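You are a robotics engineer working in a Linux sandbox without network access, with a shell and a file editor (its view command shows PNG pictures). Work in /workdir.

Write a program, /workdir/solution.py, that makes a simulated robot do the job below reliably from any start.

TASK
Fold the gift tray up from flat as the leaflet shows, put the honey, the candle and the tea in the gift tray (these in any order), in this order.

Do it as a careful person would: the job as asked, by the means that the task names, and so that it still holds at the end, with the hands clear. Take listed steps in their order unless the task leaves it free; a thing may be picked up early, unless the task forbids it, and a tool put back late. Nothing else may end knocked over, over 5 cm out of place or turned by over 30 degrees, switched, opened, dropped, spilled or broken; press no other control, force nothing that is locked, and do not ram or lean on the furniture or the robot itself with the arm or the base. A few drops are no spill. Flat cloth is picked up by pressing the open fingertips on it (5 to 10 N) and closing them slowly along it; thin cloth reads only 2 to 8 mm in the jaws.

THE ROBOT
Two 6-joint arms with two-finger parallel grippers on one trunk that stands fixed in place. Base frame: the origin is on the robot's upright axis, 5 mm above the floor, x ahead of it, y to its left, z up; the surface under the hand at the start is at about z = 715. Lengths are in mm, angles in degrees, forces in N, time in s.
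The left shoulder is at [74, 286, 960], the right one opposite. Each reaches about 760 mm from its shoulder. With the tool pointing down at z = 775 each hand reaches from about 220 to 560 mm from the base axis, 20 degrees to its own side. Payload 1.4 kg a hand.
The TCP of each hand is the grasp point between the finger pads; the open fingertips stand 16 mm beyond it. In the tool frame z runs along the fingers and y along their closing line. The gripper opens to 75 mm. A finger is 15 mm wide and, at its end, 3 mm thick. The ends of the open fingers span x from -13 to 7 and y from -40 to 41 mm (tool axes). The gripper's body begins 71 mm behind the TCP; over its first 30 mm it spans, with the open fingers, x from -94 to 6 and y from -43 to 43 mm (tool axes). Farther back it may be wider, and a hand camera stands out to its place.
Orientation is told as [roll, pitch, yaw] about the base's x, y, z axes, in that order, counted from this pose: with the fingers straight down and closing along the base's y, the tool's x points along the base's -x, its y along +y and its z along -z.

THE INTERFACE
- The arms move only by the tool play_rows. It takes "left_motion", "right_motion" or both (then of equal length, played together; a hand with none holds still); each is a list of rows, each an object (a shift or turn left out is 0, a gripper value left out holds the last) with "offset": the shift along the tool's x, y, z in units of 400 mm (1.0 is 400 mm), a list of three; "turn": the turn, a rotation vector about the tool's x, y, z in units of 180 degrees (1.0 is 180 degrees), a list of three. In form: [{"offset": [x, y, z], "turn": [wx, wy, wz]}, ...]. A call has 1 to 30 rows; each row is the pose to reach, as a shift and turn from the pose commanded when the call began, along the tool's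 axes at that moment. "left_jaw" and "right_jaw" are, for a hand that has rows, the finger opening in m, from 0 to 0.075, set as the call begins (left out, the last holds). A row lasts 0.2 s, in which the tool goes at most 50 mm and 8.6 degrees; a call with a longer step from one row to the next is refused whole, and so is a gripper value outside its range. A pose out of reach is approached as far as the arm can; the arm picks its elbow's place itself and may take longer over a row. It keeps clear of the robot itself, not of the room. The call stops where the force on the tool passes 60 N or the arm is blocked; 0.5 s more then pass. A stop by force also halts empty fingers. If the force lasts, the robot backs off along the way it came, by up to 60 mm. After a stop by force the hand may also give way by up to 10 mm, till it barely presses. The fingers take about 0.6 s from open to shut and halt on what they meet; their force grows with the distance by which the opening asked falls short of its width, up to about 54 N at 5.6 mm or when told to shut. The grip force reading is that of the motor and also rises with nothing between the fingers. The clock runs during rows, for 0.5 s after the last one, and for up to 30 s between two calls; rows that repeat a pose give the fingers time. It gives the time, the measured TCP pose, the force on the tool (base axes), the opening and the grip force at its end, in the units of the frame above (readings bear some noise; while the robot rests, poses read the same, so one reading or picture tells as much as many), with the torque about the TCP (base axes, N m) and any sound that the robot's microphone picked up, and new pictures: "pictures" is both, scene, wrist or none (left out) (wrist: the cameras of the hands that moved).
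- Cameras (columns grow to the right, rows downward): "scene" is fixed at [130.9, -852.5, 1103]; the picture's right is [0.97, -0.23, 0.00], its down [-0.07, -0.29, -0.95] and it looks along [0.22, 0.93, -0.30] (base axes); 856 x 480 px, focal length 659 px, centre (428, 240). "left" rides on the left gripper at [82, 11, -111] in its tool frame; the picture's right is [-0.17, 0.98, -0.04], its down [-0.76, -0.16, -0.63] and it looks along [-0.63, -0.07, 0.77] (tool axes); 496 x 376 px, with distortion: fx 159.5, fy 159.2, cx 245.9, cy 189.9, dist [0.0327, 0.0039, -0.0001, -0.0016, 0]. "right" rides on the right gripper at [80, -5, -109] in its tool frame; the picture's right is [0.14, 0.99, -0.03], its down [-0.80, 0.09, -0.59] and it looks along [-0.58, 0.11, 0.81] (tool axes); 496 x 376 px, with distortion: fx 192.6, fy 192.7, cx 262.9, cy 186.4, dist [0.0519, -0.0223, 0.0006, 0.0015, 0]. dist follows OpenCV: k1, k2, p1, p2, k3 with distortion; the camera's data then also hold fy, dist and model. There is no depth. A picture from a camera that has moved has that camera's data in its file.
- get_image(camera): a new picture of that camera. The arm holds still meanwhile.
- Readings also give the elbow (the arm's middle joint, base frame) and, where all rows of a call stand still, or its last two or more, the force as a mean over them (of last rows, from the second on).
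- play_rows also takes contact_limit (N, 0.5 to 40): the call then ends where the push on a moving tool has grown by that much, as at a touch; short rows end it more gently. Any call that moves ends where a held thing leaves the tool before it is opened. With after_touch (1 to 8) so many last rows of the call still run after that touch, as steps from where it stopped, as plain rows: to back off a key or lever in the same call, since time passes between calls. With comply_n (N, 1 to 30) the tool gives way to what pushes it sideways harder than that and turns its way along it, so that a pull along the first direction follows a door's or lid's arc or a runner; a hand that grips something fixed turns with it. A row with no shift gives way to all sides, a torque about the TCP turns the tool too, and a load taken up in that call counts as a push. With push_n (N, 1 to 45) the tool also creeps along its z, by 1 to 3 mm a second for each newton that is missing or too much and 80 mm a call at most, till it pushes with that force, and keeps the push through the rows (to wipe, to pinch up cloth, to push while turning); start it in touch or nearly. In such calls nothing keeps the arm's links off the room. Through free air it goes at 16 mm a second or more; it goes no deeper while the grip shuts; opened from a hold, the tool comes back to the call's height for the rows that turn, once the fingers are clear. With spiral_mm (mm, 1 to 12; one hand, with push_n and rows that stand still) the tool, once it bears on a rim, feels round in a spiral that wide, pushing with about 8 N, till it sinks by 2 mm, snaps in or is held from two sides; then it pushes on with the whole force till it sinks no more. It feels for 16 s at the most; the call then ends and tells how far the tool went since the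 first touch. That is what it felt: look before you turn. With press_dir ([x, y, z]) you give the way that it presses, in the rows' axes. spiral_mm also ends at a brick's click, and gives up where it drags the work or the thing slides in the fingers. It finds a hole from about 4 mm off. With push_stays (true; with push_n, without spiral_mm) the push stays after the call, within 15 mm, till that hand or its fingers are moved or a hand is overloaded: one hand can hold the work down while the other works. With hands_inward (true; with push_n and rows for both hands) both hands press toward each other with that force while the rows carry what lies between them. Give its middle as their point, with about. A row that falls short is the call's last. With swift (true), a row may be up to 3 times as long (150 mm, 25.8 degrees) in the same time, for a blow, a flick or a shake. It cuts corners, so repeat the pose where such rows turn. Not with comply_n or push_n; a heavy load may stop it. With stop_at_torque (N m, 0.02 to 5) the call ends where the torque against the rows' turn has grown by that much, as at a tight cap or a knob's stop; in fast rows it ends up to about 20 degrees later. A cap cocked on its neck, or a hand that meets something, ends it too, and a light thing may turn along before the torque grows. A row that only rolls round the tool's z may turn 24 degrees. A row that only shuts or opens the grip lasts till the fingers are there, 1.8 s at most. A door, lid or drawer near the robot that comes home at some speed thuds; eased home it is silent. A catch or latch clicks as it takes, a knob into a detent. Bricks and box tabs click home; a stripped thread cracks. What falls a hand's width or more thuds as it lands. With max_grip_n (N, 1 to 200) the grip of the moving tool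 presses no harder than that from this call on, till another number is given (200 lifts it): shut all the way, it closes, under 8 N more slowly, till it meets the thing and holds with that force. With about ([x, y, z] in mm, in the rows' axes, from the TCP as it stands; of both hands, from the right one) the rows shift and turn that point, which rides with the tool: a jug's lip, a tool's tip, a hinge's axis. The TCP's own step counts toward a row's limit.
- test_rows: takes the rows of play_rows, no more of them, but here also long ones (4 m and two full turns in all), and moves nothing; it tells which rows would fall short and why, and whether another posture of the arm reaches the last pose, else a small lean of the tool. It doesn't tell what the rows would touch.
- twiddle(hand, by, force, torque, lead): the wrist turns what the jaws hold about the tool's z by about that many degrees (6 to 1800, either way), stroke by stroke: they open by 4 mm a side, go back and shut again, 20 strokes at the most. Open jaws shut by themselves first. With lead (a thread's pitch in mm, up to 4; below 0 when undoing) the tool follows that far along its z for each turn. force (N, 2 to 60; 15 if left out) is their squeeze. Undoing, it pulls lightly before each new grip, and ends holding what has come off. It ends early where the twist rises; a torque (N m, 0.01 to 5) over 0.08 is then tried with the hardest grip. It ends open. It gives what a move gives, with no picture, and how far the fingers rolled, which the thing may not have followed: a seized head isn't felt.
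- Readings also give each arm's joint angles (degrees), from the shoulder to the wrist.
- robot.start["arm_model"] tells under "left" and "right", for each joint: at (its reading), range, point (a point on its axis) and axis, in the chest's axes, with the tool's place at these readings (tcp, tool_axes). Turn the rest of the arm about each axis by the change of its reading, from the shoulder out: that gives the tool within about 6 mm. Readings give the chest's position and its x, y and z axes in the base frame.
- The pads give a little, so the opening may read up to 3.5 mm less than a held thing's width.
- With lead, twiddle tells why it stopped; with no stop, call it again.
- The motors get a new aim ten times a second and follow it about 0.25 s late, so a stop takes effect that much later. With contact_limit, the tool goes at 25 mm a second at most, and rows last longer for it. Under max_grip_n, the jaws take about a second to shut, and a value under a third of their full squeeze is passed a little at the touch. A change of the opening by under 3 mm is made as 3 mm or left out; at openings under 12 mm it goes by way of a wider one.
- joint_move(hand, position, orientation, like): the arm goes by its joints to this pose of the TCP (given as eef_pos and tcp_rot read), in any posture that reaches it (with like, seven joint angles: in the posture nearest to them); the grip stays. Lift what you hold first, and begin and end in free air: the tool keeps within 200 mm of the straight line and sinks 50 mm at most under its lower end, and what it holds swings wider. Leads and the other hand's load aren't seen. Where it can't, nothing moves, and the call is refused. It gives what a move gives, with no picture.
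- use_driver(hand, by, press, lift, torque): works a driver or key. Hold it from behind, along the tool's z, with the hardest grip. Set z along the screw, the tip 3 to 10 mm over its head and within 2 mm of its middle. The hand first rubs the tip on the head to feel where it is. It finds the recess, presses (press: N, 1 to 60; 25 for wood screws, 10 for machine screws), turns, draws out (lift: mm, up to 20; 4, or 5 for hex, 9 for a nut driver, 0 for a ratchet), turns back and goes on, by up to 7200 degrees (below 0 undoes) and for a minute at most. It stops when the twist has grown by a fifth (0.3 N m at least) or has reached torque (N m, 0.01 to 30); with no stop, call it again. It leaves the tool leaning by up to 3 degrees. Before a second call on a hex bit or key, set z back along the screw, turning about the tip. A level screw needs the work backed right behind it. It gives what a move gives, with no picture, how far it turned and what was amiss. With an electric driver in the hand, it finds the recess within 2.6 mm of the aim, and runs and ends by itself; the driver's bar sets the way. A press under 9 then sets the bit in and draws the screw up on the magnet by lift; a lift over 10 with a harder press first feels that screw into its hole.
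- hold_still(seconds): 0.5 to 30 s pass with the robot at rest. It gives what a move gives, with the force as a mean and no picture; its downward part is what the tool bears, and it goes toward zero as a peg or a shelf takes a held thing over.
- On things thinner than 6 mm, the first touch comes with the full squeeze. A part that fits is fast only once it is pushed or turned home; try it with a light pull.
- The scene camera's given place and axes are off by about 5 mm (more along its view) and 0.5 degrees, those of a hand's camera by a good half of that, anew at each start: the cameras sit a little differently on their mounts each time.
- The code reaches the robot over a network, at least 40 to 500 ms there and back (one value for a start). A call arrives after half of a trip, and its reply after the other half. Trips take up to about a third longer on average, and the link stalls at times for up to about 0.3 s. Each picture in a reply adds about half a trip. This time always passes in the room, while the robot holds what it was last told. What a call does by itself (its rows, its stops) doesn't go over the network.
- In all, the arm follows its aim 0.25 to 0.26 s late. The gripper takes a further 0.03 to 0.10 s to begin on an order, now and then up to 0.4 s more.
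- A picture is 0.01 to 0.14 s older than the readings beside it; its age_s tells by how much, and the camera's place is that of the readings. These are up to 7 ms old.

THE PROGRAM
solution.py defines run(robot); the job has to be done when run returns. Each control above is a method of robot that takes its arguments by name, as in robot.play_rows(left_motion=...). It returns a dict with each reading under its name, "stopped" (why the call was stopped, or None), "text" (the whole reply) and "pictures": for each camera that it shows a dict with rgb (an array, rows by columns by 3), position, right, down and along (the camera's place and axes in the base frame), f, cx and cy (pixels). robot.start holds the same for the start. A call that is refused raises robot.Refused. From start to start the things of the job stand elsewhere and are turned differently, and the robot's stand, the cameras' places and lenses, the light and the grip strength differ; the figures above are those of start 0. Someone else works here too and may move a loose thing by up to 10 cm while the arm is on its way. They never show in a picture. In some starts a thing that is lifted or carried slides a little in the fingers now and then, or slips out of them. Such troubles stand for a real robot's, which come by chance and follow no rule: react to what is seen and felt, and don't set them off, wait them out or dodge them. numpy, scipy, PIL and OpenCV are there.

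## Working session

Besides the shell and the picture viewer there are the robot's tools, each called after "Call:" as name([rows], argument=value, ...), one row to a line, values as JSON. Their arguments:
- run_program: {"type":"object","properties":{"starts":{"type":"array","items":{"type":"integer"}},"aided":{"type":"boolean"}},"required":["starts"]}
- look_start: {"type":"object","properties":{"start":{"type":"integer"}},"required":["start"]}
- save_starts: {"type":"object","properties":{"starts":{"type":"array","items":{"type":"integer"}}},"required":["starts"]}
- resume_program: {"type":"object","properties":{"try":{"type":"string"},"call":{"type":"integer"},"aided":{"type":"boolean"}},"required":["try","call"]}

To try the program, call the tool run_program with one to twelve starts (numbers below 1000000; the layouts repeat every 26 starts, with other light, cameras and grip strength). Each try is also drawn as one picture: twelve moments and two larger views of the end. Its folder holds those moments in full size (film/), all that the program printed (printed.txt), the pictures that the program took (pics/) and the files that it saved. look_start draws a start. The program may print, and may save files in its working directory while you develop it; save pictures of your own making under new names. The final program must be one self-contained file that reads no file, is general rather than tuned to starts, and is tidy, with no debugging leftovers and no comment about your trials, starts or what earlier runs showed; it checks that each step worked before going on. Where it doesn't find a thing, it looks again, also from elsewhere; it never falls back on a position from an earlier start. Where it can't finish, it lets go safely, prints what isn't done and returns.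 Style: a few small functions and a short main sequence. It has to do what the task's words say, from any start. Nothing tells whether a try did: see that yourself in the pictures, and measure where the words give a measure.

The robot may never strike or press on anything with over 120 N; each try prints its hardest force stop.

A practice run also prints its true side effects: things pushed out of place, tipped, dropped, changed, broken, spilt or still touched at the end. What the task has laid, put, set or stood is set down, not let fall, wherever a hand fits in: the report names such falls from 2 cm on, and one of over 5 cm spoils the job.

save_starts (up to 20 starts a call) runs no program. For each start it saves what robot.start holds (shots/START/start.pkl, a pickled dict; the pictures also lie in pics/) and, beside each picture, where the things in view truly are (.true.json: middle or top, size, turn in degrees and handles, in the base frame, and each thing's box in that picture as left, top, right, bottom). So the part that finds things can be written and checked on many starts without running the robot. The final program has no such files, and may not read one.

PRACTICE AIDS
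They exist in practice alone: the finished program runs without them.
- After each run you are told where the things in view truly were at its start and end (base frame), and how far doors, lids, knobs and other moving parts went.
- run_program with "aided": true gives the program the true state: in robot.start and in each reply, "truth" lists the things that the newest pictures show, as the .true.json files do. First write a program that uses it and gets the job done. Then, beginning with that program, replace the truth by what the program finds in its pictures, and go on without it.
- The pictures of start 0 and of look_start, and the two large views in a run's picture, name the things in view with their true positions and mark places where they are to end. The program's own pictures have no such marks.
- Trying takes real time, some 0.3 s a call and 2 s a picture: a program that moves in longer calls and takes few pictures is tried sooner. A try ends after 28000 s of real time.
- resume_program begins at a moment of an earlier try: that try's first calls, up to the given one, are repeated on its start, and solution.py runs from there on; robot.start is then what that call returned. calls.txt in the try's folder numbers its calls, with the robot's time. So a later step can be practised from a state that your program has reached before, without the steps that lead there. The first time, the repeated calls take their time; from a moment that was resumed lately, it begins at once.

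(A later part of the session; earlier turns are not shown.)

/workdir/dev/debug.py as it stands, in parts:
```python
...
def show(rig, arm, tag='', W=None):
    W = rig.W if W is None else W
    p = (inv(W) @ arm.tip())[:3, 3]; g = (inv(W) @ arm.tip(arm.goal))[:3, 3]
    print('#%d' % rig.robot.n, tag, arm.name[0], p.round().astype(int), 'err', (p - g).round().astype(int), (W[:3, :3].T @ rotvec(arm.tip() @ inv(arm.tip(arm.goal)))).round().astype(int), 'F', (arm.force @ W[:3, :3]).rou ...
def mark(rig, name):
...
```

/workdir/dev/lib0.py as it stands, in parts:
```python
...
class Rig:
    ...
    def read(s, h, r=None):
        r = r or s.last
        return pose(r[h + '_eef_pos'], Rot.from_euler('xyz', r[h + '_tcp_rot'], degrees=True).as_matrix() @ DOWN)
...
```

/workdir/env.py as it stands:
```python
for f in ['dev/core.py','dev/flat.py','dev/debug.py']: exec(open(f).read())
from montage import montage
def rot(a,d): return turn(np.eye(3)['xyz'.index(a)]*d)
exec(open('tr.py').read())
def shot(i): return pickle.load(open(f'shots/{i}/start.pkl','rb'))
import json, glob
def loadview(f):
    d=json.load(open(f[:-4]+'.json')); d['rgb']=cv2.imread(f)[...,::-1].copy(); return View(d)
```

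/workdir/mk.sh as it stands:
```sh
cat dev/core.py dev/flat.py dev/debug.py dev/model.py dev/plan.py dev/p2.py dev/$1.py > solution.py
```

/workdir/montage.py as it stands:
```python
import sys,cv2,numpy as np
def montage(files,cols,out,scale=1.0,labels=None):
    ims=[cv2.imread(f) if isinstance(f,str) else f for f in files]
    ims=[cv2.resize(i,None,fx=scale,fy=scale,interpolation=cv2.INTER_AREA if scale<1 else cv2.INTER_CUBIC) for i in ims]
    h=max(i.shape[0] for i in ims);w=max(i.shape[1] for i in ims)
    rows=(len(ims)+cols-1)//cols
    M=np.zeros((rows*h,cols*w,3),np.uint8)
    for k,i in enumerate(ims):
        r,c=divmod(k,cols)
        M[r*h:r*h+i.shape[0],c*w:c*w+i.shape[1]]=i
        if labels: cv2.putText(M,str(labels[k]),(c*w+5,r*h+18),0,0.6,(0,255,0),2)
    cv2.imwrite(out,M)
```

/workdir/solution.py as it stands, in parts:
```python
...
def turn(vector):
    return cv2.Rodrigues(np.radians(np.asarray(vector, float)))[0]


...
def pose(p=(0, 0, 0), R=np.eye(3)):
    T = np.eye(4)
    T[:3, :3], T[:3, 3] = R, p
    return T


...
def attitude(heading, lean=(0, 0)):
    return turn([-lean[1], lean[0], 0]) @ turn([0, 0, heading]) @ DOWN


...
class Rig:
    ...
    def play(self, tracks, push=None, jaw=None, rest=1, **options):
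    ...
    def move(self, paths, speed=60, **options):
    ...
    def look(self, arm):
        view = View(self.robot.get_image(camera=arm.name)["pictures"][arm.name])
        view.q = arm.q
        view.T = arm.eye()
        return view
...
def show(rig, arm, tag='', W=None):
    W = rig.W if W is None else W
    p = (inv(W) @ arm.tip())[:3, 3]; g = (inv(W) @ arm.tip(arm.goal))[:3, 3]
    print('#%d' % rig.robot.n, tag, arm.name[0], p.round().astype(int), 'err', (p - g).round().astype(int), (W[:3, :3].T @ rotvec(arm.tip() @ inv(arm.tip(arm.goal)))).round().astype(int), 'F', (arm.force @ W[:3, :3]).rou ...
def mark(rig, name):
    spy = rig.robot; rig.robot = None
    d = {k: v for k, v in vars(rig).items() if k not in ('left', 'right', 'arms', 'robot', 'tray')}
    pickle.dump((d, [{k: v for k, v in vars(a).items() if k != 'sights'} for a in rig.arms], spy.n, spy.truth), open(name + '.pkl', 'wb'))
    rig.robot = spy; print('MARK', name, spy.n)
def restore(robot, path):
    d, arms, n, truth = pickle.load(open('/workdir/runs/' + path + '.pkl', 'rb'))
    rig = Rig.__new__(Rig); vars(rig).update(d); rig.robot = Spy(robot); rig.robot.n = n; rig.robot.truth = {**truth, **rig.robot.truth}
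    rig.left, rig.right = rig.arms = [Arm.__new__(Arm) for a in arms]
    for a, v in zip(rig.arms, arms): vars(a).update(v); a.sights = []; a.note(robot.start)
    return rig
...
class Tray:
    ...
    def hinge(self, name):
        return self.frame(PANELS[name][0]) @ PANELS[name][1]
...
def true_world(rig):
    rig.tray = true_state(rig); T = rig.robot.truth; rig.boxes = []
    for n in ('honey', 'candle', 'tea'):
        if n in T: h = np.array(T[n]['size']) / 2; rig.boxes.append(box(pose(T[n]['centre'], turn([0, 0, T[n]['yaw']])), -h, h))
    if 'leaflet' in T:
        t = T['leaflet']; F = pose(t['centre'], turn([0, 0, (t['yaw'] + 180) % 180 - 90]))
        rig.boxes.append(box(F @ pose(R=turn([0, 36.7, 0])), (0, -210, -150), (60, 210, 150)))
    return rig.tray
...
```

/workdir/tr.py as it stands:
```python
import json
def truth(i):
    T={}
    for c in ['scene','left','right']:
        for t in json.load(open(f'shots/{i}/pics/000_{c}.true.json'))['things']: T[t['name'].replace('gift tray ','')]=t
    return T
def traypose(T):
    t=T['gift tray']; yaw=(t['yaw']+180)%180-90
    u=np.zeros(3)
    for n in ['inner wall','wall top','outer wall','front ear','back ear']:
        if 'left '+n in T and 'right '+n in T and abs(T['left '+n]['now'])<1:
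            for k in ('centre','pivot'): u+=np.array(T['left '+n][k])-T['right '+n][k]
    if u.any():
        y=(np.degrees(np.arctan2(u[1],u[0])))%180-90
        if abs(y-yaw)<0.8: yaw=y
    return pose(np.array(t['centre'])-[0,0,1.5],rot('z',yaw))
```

Call:
resume_program(try="030_start9", call=350, aided=true)

```text
start 9: the program ran to its end; ended at 581 s after 10 calls; force stops 0; side effects: gift is still touched; picture: runs/031_start9/film.png
truly, at the start (base frame, mm): gift tray middle [353.0, 17.0, 718.0], turned -99.0 degrees; honey middle [322.0, 348.0, 748.0], turned -45.0 degrees; gift tray inside top [357.0, 16.0, 719.0], turned -99.0 degrees; candle middle [386.0, -283.0, 753.0], turned -118.0 degrees; tea middle [491.0, -239.0, 755.0], turned 45.0 degrees; gift tray right wall top middle [328.0, -141.0, 718.0], turned to 0.0 degrees (shut 90.0, open 0.0); gift tray right inner wall middle [324.0, -170.0, 718.0], turned to 0.0 degrees (shut 90.0, open 0.0); gift tray right outer wall middle [333.0, -112.0, 718.0], turned to 0.0 degrees (shut 90.0, open 0.0); gift tray left front ear middle [283.0, 159.0, 718.0], turned to 0.0 degrees (shut 90.0, open 0.0); gift tray right back ear middle [424.0, -125.0, 718.0], turned to 0.0 degrees (shut 90.0, open 0.0); gift tray left outer wall middle [373.0, 145.0, 718.0], turned to 0.0 degrees (shut 90.0, open 0.0); gift tray front wall middle [261.0, 31.0, 718.0], turned to 0.0 degrees (shut 90.0, open 0.0); gift tray left wall top middle [378.0, 175.0, 718.0], turned to 0.0 degrees (shut 90.0, open 0.0); gift tray left inner wall middle [383.0, 204.0, 718.0], turned to 0.0 degrees (shut 90.0, open 0.0); gift tray right front ear middle [242.0, -97.0, 718.0], turned to 0.0 degrees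 (shut 90.0, open 0.0); gift tray left back ear middle [464.0, 131.0, 718.0], turned to 0.0 degrees (shut 90.0, open 0.0)
truly, at the end (base frame, mm): gift tray middle [350.0, 21.0, 718.0], turned -103.0 degrees; honey middle [322.0, 348.0, 748.0], turned -45.0 degrees; gift tray inside top [354.0, 20.0, 719.0], turned -103.0 degrees; candle middle [386.0, -283.0, 753.0], turned -118.0 degrees; tea middle [491.0, -239.0, 755.0], turned 45.0 degrees; gift tray right outer wall middle [320.0, -105.0, 718.0], turned to 0.0 degrees (shut 90.0, open 0.0); gift tray left inner wall middle [377.0, 130.0, 779.0], turned to 44.2 degrees (shut 90.0, open 0.0); gift tray back wall middle [417.0, 5.0, 745.0], turned to 86.3 degrees (shut 90.0, open 0.0); gift tray front wall middle [284.0, 37.0, 745.0], turned to 86.4 degrees (shut 90.0, open 0.0); gift tray right wall top middle [313.0, -135.0, 718.0], turned to 0.0 degrees (shut 90.0, open 0.0); gift tray left wall top middle [382.0, 153.0, 763.0], turned to 53.5 degrees (shut 90.0, open 0.0); gift tray right back ear middle [400.0, -121.0, 742.0], turned to -26.5 degrees (shut 90.0, open 0.0); gift tray right front ear middle [243.0, -84.0, 742.0], turned to -24.3 degrees (shut 90.0, open 0.0); gift tray left front ear middle [336.0, 129.0, 745.0], turned to 85.8 degrees (shut 90.0, open 0.0); gift tray left back ear middle [412.0, 112.0, 745.0], turned to 84.3 degrees (shut 90.0, open 0.0); gift tray left outer wall middle [378.0, 138.0, 739.0], turned to 51.0 degrees (shut 90.0, open 0.0)
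truly, parts that move: gift tray right wall top turns from 90 (shut) to 0 (open) degrees: 0 at the start, 0 to 0 on the way, 0 at the end; gift tray right inner wall turns from 90 (shut) to 0 (open) degrees: 0 at the start, 0 to 0 on the way, 0 at the end; gift tray right outer wall turns from 90 (shut) to 0 (open) degrees: 0 at the start, 0 to 0 on the way, 0 at the end; gift tray left front ear turns from 90 (shut) to 0 (open) degrees: 0 at the start, 0 to 90.1 on the way, 85.8 at the end; gift tray right back ear turns from 90 (shut) to 0 (open) degrees: 0 at the start, -26.5 to 0 on the way, -26.5 at the end; gift tray left outer wall turns from 90 (shut) to 0 (open) degrees: 0 at the start, 0 to 90.5 on the way, 51 at the end; gift tray front wall turns from 90 (shut) to 0 (open) degrees: 0 at the start, 0 to 86.9 on the way, 86.4 at the end; gift tray left wall top turns from 90 (shut) to 0 (open) degrees: 0 at the start, 0 to 98.9 on the way, 53.5 at the end
#351 20 g49 l [ 0 95 26] err [0 1 5] [-1  0  0] F [1 0 0] w 18.5  BW=86 FW=86 LBE=89 LFE=89 LIW=67 LOW=90 LT=92
#352 15 g24 l [ 0 96 26] err [ 1 -1  5] [-1  0  0] F [ 3 -1  0] w 18.5  BW=86 FW=86 LBE=89 LFE=89 LIW=67 LOW=89 LT=92
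#353 10 g59 l [ 1 97 26] err [ 1 -3  5] [-2  0  0] F [2 0 0] w 17.2  BW=86 FW=86 LBE=89 LFE=89 LIW=73 LOW=89 LT=88
#354 5 g59 l [ 1 97 26] err [ 1 -3  5] [-2  0  0] F [2 0 0] w 16.9  BW=86 FW=86 LBE=89 LFE=89 LIW=75 LOW=89 LT=87
#357 held l [ 1 97 26] err [ 1 -3  5] [-2  0  0] F [2 0 0] w 16.9  BW=86 FW=86 LBE=89 LFE=89 LIW=79 LOW=89 LT=85
MARK pinched 357
#360 off l [  1 102 123] err [1 3 2] [0 0 0] F [ 1 -1 -2] w 35.1  BW=86 FW=86 LBE=84 LFE=85 LIW=44 LOW=51 LT=53
MARK end 360
```

```bash
cd /workdir && cat > dev/e16.py <<'E'
def run(robot):
    rig = restore(robot, '030_start9/k10'); L, R = rig.arms; W = rig.W; arm = L
    H = true_world(rig).hinge('left outer wall')
    at = lambda x, z, a, w: H @ pose((x, 0, z), turn([0, a, 0])) @ pose((-w / 2, 0, 0), attitude(90))
    for x, z, a, w, jaw in ((27, 12, 16, 39, 39), (23, 13, 16, 34, 0), (18, 14, 8, 25, 0), (10, 15, 0, 12, 0), (9, 15, -8, 12, 0), (9, 15, -14, 12, 0), (9, 15, 0, 10, 0), (9, 13, 8, 15, 0), (9, 13, 14, 20, 0), (9, 13, 0, 10, 0)):
        rig.move({arm: [at(x, z, a, w)]}, jaw={arm: jaw}, max_grip_n=25, rest=2); show(rig, arm, '%d g%d' % (a, rig.reply['left_gripper_force']))
    rig.robot.get_image(camera='scene'); rig.look(arm)
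    mark(rig, 'pinched')
    rig.play({arm: [arm.goal]}, jaw={arm: 35}, rest=2); rig.move({arm: [at(9, 120, 0, 10)]}); rig.look(arm); show(rig, arm, 'off')
    mark(rig, 'end')
E
sh mk.sh e16; sed -i "s/angles(rig.robot) if rig.robot.truth else ''/angles(rig.robot).split(' RBE')[0].split('tilt 0')[-1]/" solution.py
```

```text
(no output)
```

Call:
resume_program(try="030_start9", call=350, aided=true)

```text
start 9: the program ran to its end; ended at 588 s after 15 calls; force stops 0; side effects: gift is still touched; picture: runs/032_start9/film.png
truly, at the start (base frame, mm): gift tray middle [353.0, 17.0, 718.0], turned -99.0 degrees; honey middle [322.0, 348.0, 748.0], turned -45.0 degrees; gift tray inside top [357.0, 16.0, 719.0], turned -99.0 degrees; candle middle [386.0, -283.0, 753.0], turned -118.0 degrees; tea middle [491.0, -239.0, 755.0], turned 45.0 degrees; gift tray right wall top middle [328.0, -141.0, 718.0], turned to 0.0 degrees (shut 90.0, open 0.0); gift tray right inner wall middle [324.0, -170.0, 718.0], turned to 0.0 degrees (shut 90.0, open 0.0); gift tray right outer wall middle [333.0, -112.0, 718.0], turned to 0.0 degrees (shut 90.0, open 0.0); gift tray left front ear middle [283.0, 159.0, 718.0], turned to 0.0 degrees (shut 90.0, open 0.0); gift tray right back ear middle [424.0, -125.0, 718.0], turned to 0.0 degrees (shut 90.0, open 0.0); gift tray left outer wall middle [373.0, 145.0, 718.0], turned to 0.0 degrees (shut 90.0, open 0.0); gift tray front wall middle [261.0, 31.0, 718.0], turned to 0.0 degrees (shut 90.0, open 0.0); gift tray left wall top middle [378.0, 175.0, 718.0], turned to 0.0 degrees (shut 90.0, open 0.0); gift tray left inner wall middle [383.0, 204.0, 718.0], turned to 0.0 degrees (shut 90.0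, open 0.0); gift tray right front ear middle [242.0, -97.0, 718.0], turned to 0.0 degrees (shut 90.0, open 0.0); gift tray left back ear middle [464.0, 131.0, 718.0], turned to 0.0 degrees (shut 90.0, open 0.0)
truly, at the end (base frame, mm): gift tray middle [350.0, 21.0, 718.0], turned -103.0 degrees; honey middle [322.0, 348.0, 748.0], turned -45.0 degrees; gift tray inside top [354.0, 20.0, 719.0], turned -103.0 degrees; candle middle [386.0, -283.0, 753.0], turned -118.0 degrees; tea middle [491.0, -239.0, 755.0], turned 45.0 degrees; gift tray right outer wall middle [320.0, -105.0, 718.0], turned to 0.0 degrees (shut 90.0, open 0.0); gift tray left wall top middle [374.0, 118.0, 772.0], turned to 79.9 degrees (shut 90.0, open 0.0); gift tray back wall middle [416.0, 5.0, 745.0], turned to 87.5 degrees (shut 90.0, open 0.0); gift tray front wall middle [285.0, 37.0, 745.0], turned to 87.6 degrees (shut 90.0, open 0.0); gift tray right wall top middle [313.0, -135.0, 718.0], turned to 0.0 degrees (shut 90.0, open 0.0); gift tray right back ear middle [400.0, -121.0, 743.0], turned to -26.5 degrees (shut 90.0, open 0.0); gift tray right front ear middle [243.0, -84.0, 743.0], turned to -24.3 degrees (shut 90.0, open 0.0); gift tray left inner wall middle [373.0, 115.0, 746.0], turned to 99.3 degrees (shut 90.0, open 0.0); gift tray left outer wall middle [374.0, 122.0, 745.0], turned to 89.5 degrees (shut 90.0, open 0.0); gift tray right inner wall middle [307.0, -163.0, 718.0], turned to 0.0 degrees (shut 90.0, open 0.0); leaflet middle [670.0, 23.0, 836.0], turned -96.0 degrees
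truly, parts that move: gift tray right wall top turns from 90 (shut) to 0 (open) degrees: 0 at the start, 0 to 0 on the way, 0 at the end; gift tray right inner wall turns from 90 (shut) to 0 (open) degrees: 0 at the start, 0 to 0 on the way, 0 at the end; gift tray right outer wall turns from 90 (shut) to 0 (open) degrees: 0 at the start, 0 to 0 on the way, 0 at the end; gift tray left front ear turns from 90 (shut) to 0 (open) degrees: 0 at the start, 0 to 92.5 on the way, 89.6 at the end; gift tray right back ear turns from 90 (shut) to 0 (open) degrees: 0 at the start, -26.5 to 0 on the way, -26.5 at the end; gift tray left outer wall turns from 90 (shut) to 0 (open) degrees: 0 at the start, 0 to 90.6 on the way, 89.5 at the end; gift tray front wall turns from 90 (shut) to 0 (open) degrees: 0 at the start, 0 to 87.6 on the way, 87.6 at the end; gift tray left wall top turns from 90 (shut) to 0 (open) degrees: 0 at the start, 0 to 98.9 on the way, 79.9 at the end
#351 16 g0 l [ 0 91 23] err [ 0 -5  4] [-1  0  0] F [-3  1  2] w 39.3  BW=86 FW=86 LFE=89 LIW=48 LOW=90 LT=98
#352 16 g21 l [ 1 97 25] err [1 1 5] [0 0 0] F [0 1 2] w 27.8  BW=86 FW=86 LFE=92 LIW=69 LOW=90 LT=90
#353 8 g17 l [ 2 98 26] err [2 0 9] [-1  0  0] F [0 1 4] w 16.1  BW=86 FW=86 LFE=91 LIW=99 LOW=90 LT=71
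#354 0 g22 l [  2 100  26] err [ 2  0 10] [0 0 0] F [ 2 -1  4] w 8.8  BW=86 FW=86 LFE=89 LIW=112 LOW=90 LT=67
#355 -8 g27 l [ 2 99 27] err [ 2 -1 11] [ 1 -1  0] F [ 5 -3  3] w 10.9  BW=86 FW=86 LFE=89 LIW=118 LOW=90 LT=58
#356 -14 g28 l [ 2 98 27] err [ 2 -2 12] [ 1 -1  0] F [ 2 -4  4] w 13.0  BW=86 FW=86 LFE=89 LIW=123 LOW=90 LT=47
#357 0 g20 l [ 1 99 25] err [ 1 -1  9] [ 0  0 -1] F [-3  2  4] w 8.8  BW=86 FW=86 LFE=89 LIW=111 LOW=90 LT=68
#358 8 g28 l [ 1 99 25] err [ 1 -3 10] [-2  0  0] F [-3  4  6] w 10.1  BW=86 FW=86 LFE=90 LIW=105 LOW=90 LT=75
   #359 TEXT heard: click, click
#359 14 g25 l [  0 100  25] err [ 0 -4  8] [-3  1  0] F [-3  4  3] w 13.0  BW=86 FW=86 LFE=90 LIW=97 LOW=90 LT=83
#360 0 g22 l [  2 100  25] err [ 2  1 10] [ 0 -1  0] F [ 5 -1  3] w 9.1  BW=86 FW=86 LFE=89 LIW=100 LOW=89 LT=80
MARK pinched 362
#365 off l [  1  99 124] err [1 0 2] [-1  0  0] F [ 0  0 -2] w 35.1  BW=87 FW=87 LIW=99 LOW=89 LT=79
MARK end 365
```

```bash
cd /workdir && ls runs/029_start9/pics | head -8; ls runs/029_start9; for r in 023 024 025 026 027 028 029 030 032; do ls runs/${r}_start9/pics/*.png | wc -l; done | xargs; cat runs/032_start9/pics/$(ls runs/032_start9/pics | grep json | tail -1) | head -c 600; python3 -c "
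exec(open('env.py').read())
fs=sorted(glob.glob('runs/029_start9/pics/*t.png'))[-11:-3]+sorted(glob.glob('runs/024_start9/pics/*t.png'))[-8:-5]+sorted(glob.glob('runs/032_start9/pics/*t.png'))[-1:]
montage([cv2.imread(f) for f in fs],4,'m1.png')"
```

```text
240_right.json
240_right.png
255_left.json
255_left.png
268_left.json
268_left.png
281_left.json
281_left.png
calls.txt
film
film.png
held.pkl
left.pkl
lifted.pkl
pics
printed.txt
solution.py
19 11 6 6 12 5 16 9 4
{"position": [298.4, 145.3, 966.4], "right": [0.3085, 0.9511, -0.018], "down": [0.7289, -0.2242, 0.6469], "along": [0.6112, -0.2126, -0.7625], "f": 168.4, "cx": 240.2, "cy": 194.1, "fy": 168.0, "dist": [0.0048, -0.0055, -0.0003, 0.0002, 0], "model": "radial", "age_s": 0.112}
```

View /workdir/m1.png

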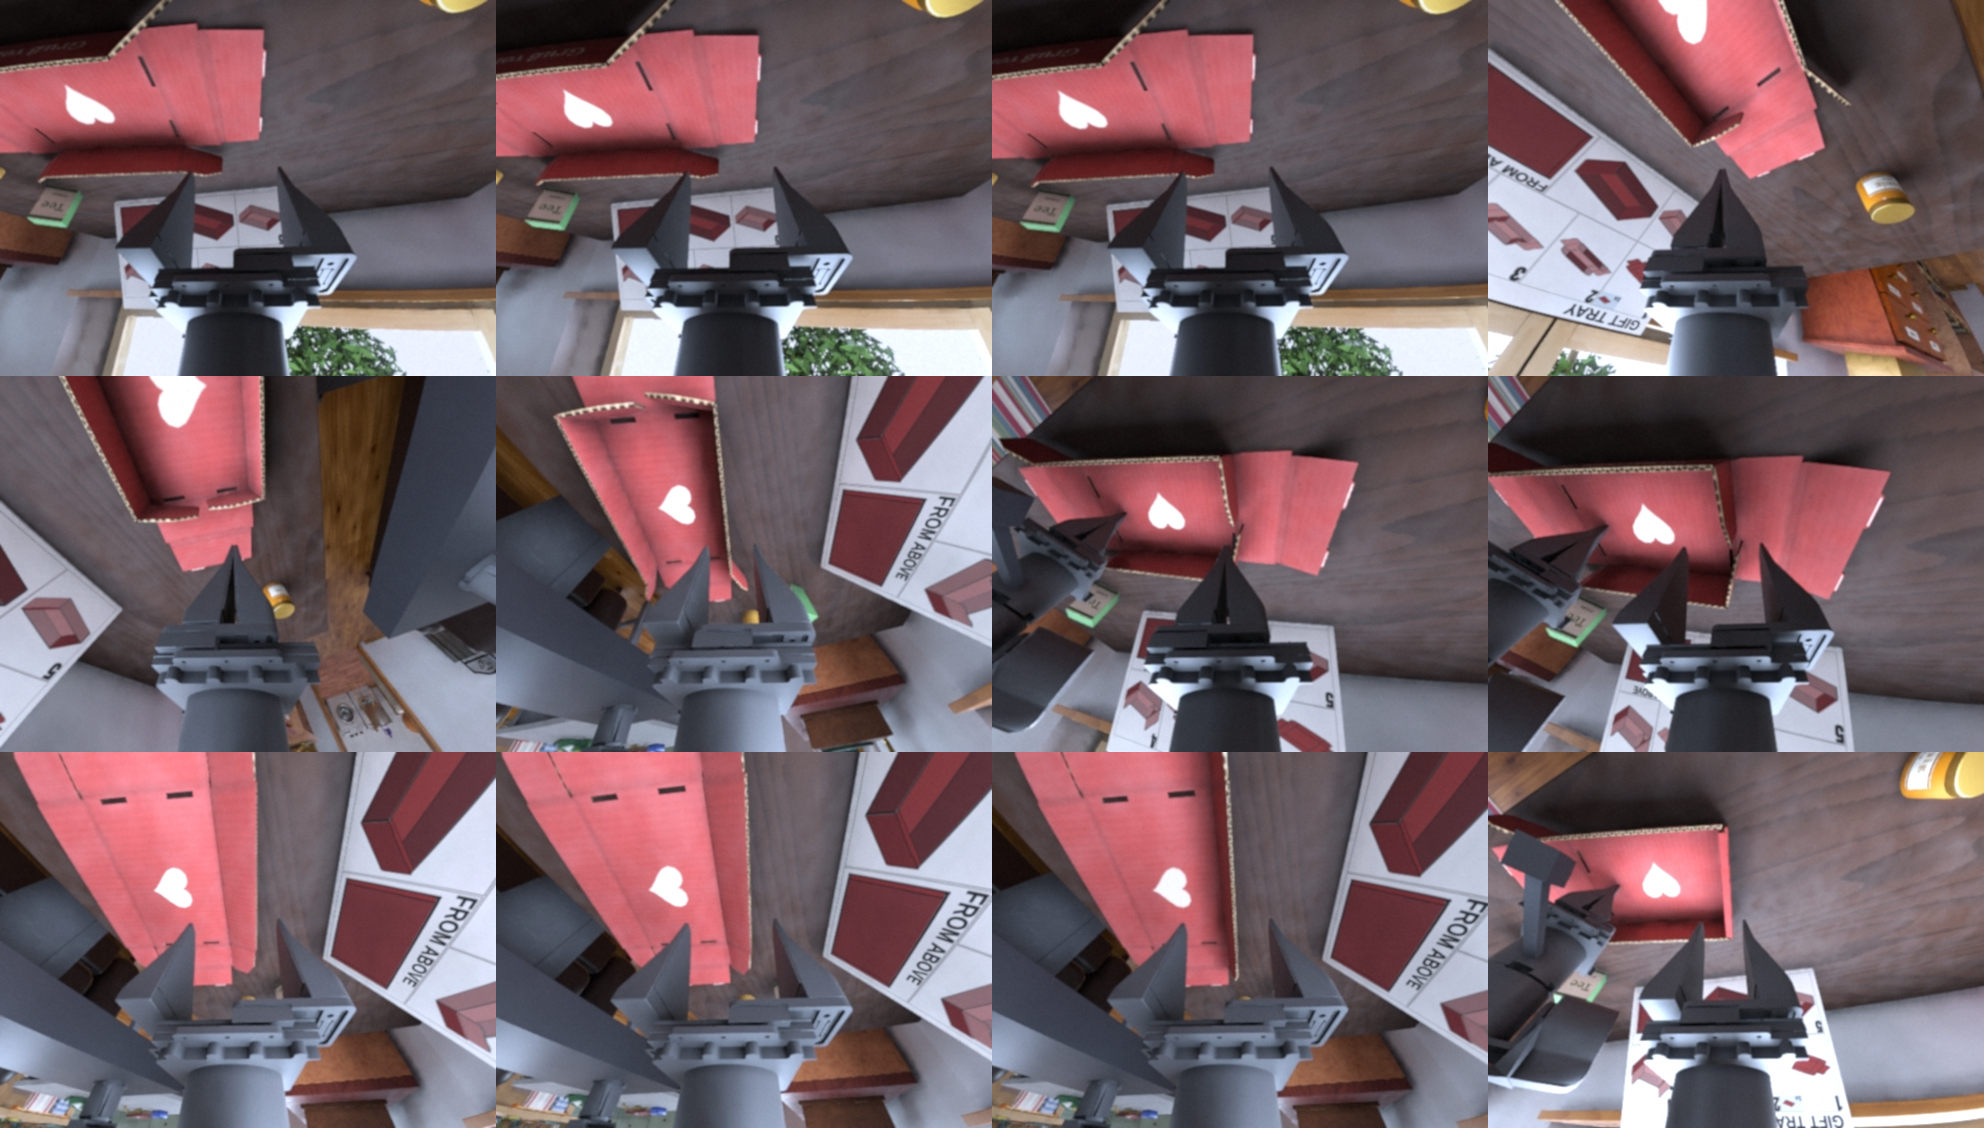

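```bash
cd /workdir && ls && ls dev && cat mk.sh && cat dev/core.py
```

```text
a1.py
a2.py
a3.py
a4.py
a5.py
a6.py
a7.py
a8.py
a9.py
b1.py
b2.py
b3.py
b4.py
b5.py
cal.pkl
dev
env.py
geo0.py
m1.png
m2.png
mk.sh
montage.py
pics
runs
shots
solution.py
start0
tr.py
core.py
debug.py
e1.py
e10.py
e11.py
e12.py
e13.py
e14.py
e15.py
e16.py
e2.py
e3.py
e4.py
e5.py
e6.py
e7.py
e8.py
e9.py
flat.py
lib0.py
model.py
p1.py
p2.py
plan.py
vis0.py
cat dev/core.py dev/flat.py dev/debug.py dev/model.py dev/plan.py dev/p2.py dev/$1.py > solution.py
import numpy as np
import cv2
from scipy.ndimage import map_coordinates
from scipy.optimize import least_squares
from scipy.spatial.transform import Rotation

inv, norm = np.linalg.inv, np.linalg.norm
UP = np.array([0.0, 0.0, 1.0])
DOWN = np.diag([-1.0, 1.0, -1.0])


def turn(vector):
    return cv2.Rodrigues(np.radians(np.asarray(vector, float)))[0]


def rotvec(T):
    return np.degrees(Rotation.from_matrix(T[:3, :3]).as_rotvec())


def pose(p=(0, 0, 0), R=np.eye(3)):
    T = np.eye(4)
    T[:3, :3], T[:3, 3] = R, p
    return T


def twist(x):
    return pose(x[:3], turn(x[3:6]))


def apply(T, points):
    return np.asarray(points, float) @ T[:3, :3].T + T[:3, 3]


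def blend(A, B, s):
    return pose(A[:3, 3] + s * (B[:3, 3] - A[:3, 3]), A[:3, :3] @ turn(s * rotvec(inv(A) @ B)))


def steps(A, B, mm, degrees):
    return max(1, int(np.ceil(max(norm(A[:3, 3] - B[:3, 3]) / mm, norm(rotvec(inv(A) @ B)) / degrees))))


def attitude(heading, lean=(0, 0)):
    return turn([-lean[1], lean[0], 0]) @ turn([0, 0, heading]) @ DOWN


class View:
    def __init__(self, picture):
        self.rgb = np.asarray(picture["rgb"])
        self.f = np.array([picture["f"], picture.get("fy", picture["f"])])
        self.c = np.array([picture["cx"], picture["cy"]]) - 0.5
        self.dist = np.array(picture.get("dist", np.zeros(5)), float)
        axes = np.array([picture[k] for k in ("right", "down", "along")]).T
        self.T = pose(picture["position"], Rotation.from_matrix(axes).as_matrix())

    def px(self, P):
        x, y = np.moveaxis(P[..., :2] / np.maximum(P[..., 2:], 1e-3), -1, 0)
        k1, k2, p1, p2, k3 = self.dist
        r = np.minimum(x * x + y * y, 4.0)
        g = 1 + r * (k1 + r * (k2 + r * k3))
        return np.stack([x * g + 2 * p1 * x * y + p2 * (r + 2 * x * x),
                         y * g + 2 * p2 * x * y + p1 * (r + 2 * y * y)], -1) * self.f + self.c


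JOINTS = [0, 1, 3, 4, 5, 6]
STIFFNESS = np.radians([80e3, 80e3, 80e3, 40e3, 10e3, 10e3])
FLEX = np.array([0.12, 0.11, 0.09, 0.1, 0.37, 0.45]) / 1000
TIP = pose((1, 0, 16))


def wrench(load):
    return np.r_[load, 0.0, 0.0, 0.0][:6]


def forward(side, q):
    links = [((60, 300 * side, 960), (0, 0, -side)), ((20.1, 0, 0), (0, 1, 0)), ((0, 0, 264), (0, 1, 0)),
             ((-60, 0, 245), (0, 1, 0)), ((0, 0, 74.4), (-side, 0, 0)), ((0, 0, 0), (0, 0, -side))]
    T, axes, points = np.eye(4), [], []
    for (offset, axis), angle in zip(links, q - np.array([0, 0, 0, 0, 90, 0])):
        T = T @ pose(offset, turn(np.multiply(axis, angle)))
        axes.append(T[:3, :3] @ axis)
        points.append(T[:3, 3])
    return T @ pose((44, 0, 166)), np.array(axes), np.array(points)


def inverse(side, T):
    wrist = apply(T, (-44, 0, -166)) - (60, 300 * side, 960)
    azimuth = np.degrees(np.arctan2(wrist[1], wrist[0]))
    R = turn([0, 0, -azimuth]) @ T[:3, :3]
    pitch = np.arctan2(R[0, 2], R[2, 2]) % (2 * np.pi)
    r, z = norm(wrist[:2]) - 20.1 - 74.4 * np.sin(pitch), wrist[2] - 74.4 * np.cos(pitch)
    upper, fore = 264, np.hypot(60, 245)
    bend = np.arccos(np.clip((r * r + z * z - upper ** 2 - fore ** 2) / (2 * upper * fore), -1, 1))
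    shoulder = np.arctan2(r, z) - np.arctan2(fore * np.sin(bend), upper + fore * np.cos(bend))
    elbow = bend + np.arctan2(60, 245)
    q = np.degrees([0, shoulder, elbow, pitch - shoulder - elbow,
                    side * np.arcsin(np.clip(R[1, 2], -1, 1)), -side * np.arctan2(R[1, 0], R[1, 1])])
    return q + [-side * azimuth, 0, 0, 0, 90, 0]


class Arm:
    def __init__(self, start, name):
        self.name, self.side = name, 1 if name == "left" else -1
        self.limits = np.array(start["arm_model"][name]["range"])[JOINTS]
        self.limits[2, 0] = 25
        self.error = np.zeros(18)
        self.note(start)
        self.sent = self.reading
        self.goal = self.aim = self.motor = self.q
        self.sense, self.trim, self.push = np.zeros(6), np.zeros(6), np.zeros(3)
        self.mount = inv(self.reading @ TIP) @ View(start["pictures"][name]).T
        self.sights = []

    def note(self, reply):
        R = Rotation.from_euler("xyz", reply[self.name + "_tcp_rot"], degrees=True).as_matrix()
        self.reading = pose(reply[self.name + "_eef_pos"], R @ DOWN)
        self.q = inverse(self.side, self.reading)
        self.width = reply[self.name + "_gripper_width"]
        self.force = np.array(reply[self.name + "_force"])

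    def torque(self, q, load, point=TIP):
        T, axes, points = forward(self.side, q)
        load = wrench(load)
        return np.cross(axes, (T @ point)[:3, 3] - points) @ load[:3] + axes @ load[3:]

    def offset(self, q, error):
        return error[:6] + FLEX * self.torque(q, -15 * UP, pose((-35, 0, -130)))

    def place(self, q, error=None):
        e = self.error if error is None else error
        foot = pose((60, 300 * self.side, 920))
        return foot @ twist(e[6:12]) @ inv(foot) @ forward(self.side, q + self.offset(q, e))[0] @ TIP

    def tip(self, q=None, error=None):
        return self.place(self.q - FLEX * self.torque(self.q, self.push) if q is None else q, error)

    def eye(self, q=None, error=None):
        return self.tip(q, error) @ self.mount @ twist((self.error if error is None else error)[12:])

    def joints(self, T):
        e, foot = self.error, pose((60, 300 * self.side, 920))
        q = inverse(self.side, foot @ inv(foot @ twist(e[6:12])) @ T @ inv(TIP))
        return q - self.offset(q - e[:6], e)

    def margin(self, q):
        return min((q - self.limits[:, 0]).min(), (self.limits[:, 1] - q).min())

    def command(self, q, push):
        torque = self.torque(q, push)
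        motor = q + FLEX * torque
        self.sense = np.clip(self.sense + (motor - self.motor) / 0.1, -1, 1)
        self.goal, self.push, self.motor = q, push, motor
        points = forward(self.side, q)[2]
        friction = np.array([0.4, norm((points[4] - points[1])[:2]) / 300, 0.8, 0.7, 0.62, 0.62])
        return motor + self.sense * friction + self.trim + torque / STIFFNESS


class Rig:
    def __init__(self, robot):
        self.robot = robot
        self.left, self.right = self.arms = [Arm(robot.start, name) for name in ("left", "right")]

    def play(self, tracks, push=None, jaw=None, rest=1, **options):
        count = max(map(len, tracks.values()))
        rows = {arm: [forward(arm.side, arm.aim)[0]] for arm in tracks}
        before = {arm: wrench(arm.push) for arm in tracks}
        for i in range(count + rest):
            for arm, track in tracks.items():
                force = wrench((push or {}).get(arm, (0, 0, 0)))
                arm.aim = arm.command(track[min(i, len(track) - 1)], force + (before[arm] - force) * max(0, 1 - (i + 1) / min(3, count + rest)))
            new = {arm: forward(arm.side, arm.aim)[0] for arm in tracks}
            n = max(steps(rows[arm][-1], new[arm], 48, 8.3) for arm in tracks)
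            for arm in tracks:
                rows[arm] += [blend(rows[arm][-1], new[arm], (k + 1) / n) for k in range(n)]
        total = len(rows[arm])
        for i in range(1, total, 30):
            call = dict(options)
            for arm in tracks:
                shifts = [inv(arm.sent) @ T for T in rows[arm][i:i + 30]]
                call[arm.name + "_motion"] = [{"offset": (T[:3, 3] / 400).tolist(), "turn": (rotvec(T) / 180).tolist()} for T in shifts]
                arm.sent = rows[arm][i:i + 30][-1]
                if jaw and arm in jaw:
                    call[arm.name + "_jaw"] = jaw[arm] / 1000
            self.reply = self.robot.play_rows(**call)
            for arm in self.arms:
                arm.note(self.reply)
            if self.reply["stopped"]:
                print("STOPPED", self.reply["stopped"])
                break

    def move(self, paths, speed=60, **options):
        paths = {arm: [arm.tip(arm.goal)] + list(path) for arm, path in paths.items()}
        tracks = {arm: [] for arm in paths}
        for k in range(1, max(map(len, paths.values()))):
            legs = {arm: path[k - 1:k + 1] for arm, path in paths.items() if k < len(path)}
            n = max(steps(A, B, speed / 5, min(speed / 12, 7)) for A, B in legs.values())
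            for arm, (A, B) in legs.items():
                tracks[arm] += [arm.joints(blend(A, B, (i + 1) / n)) for i in range(n)]
        for arm in tracks:
            m = min(arm.margin(q) for q in tracks[arm])
            if m < 0: raise RuntimeError("reach %s %s" % (arm.name, min(tracks[arm], key=arm.margin)))
        self.play(tracks, **options)

    def swing(self, goals, **options):
        goals = {arm: arm.joints(T) for arm, T in goals.items()}
        for arm, q in goals.items():
            if arm.margin(q) < 0: raise RuntimeError("reach %s %s" % (arm.name, q))
            arm.trim[:] = 0
        n = 2 + int(max((np.abs(q - arm.goal) / [3, 3, 4, 4, 4, 6]).max() for arm, q in goals.items()))
        ease = np.sin(np.linspace(0, np.pi / 2, n + 1)[1:])
        self.play({arm: [arm.goal + s * (q - arm.goal) for s in ease] for arm, q in goals.items()}, **options)

    def settle(self, *arms, tolerance=1.2):
        for _ in range(3):
            off = [arm for arm in arms if norm(arm.tip()[:3, 3] - arm.tip(arm.goal)[:3, 3]) > tolerance]
            if not off:
                return
            for arm in off:
                miss = arm.motor - arm.q
                short = miss * arm.sense > 0
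                arm.trim = np.clip(arm.trim + np.where(short, miss, 0), -1, 1)
                arm.sense = np.where(~short & (np.abs(miss) > 0.1), 0.8 * np.sign(miss), arm.sense)
            self.play({arm: [arm.goal] for arm in off}, push={arm: arm.push for arm in off})

    def look(self, arm):
        view = View(self.robot.get_image(camera=arm.name)["pictures"][arm.name])
        view.q = arm.q
        view.T = arm.eye()
        return view
```

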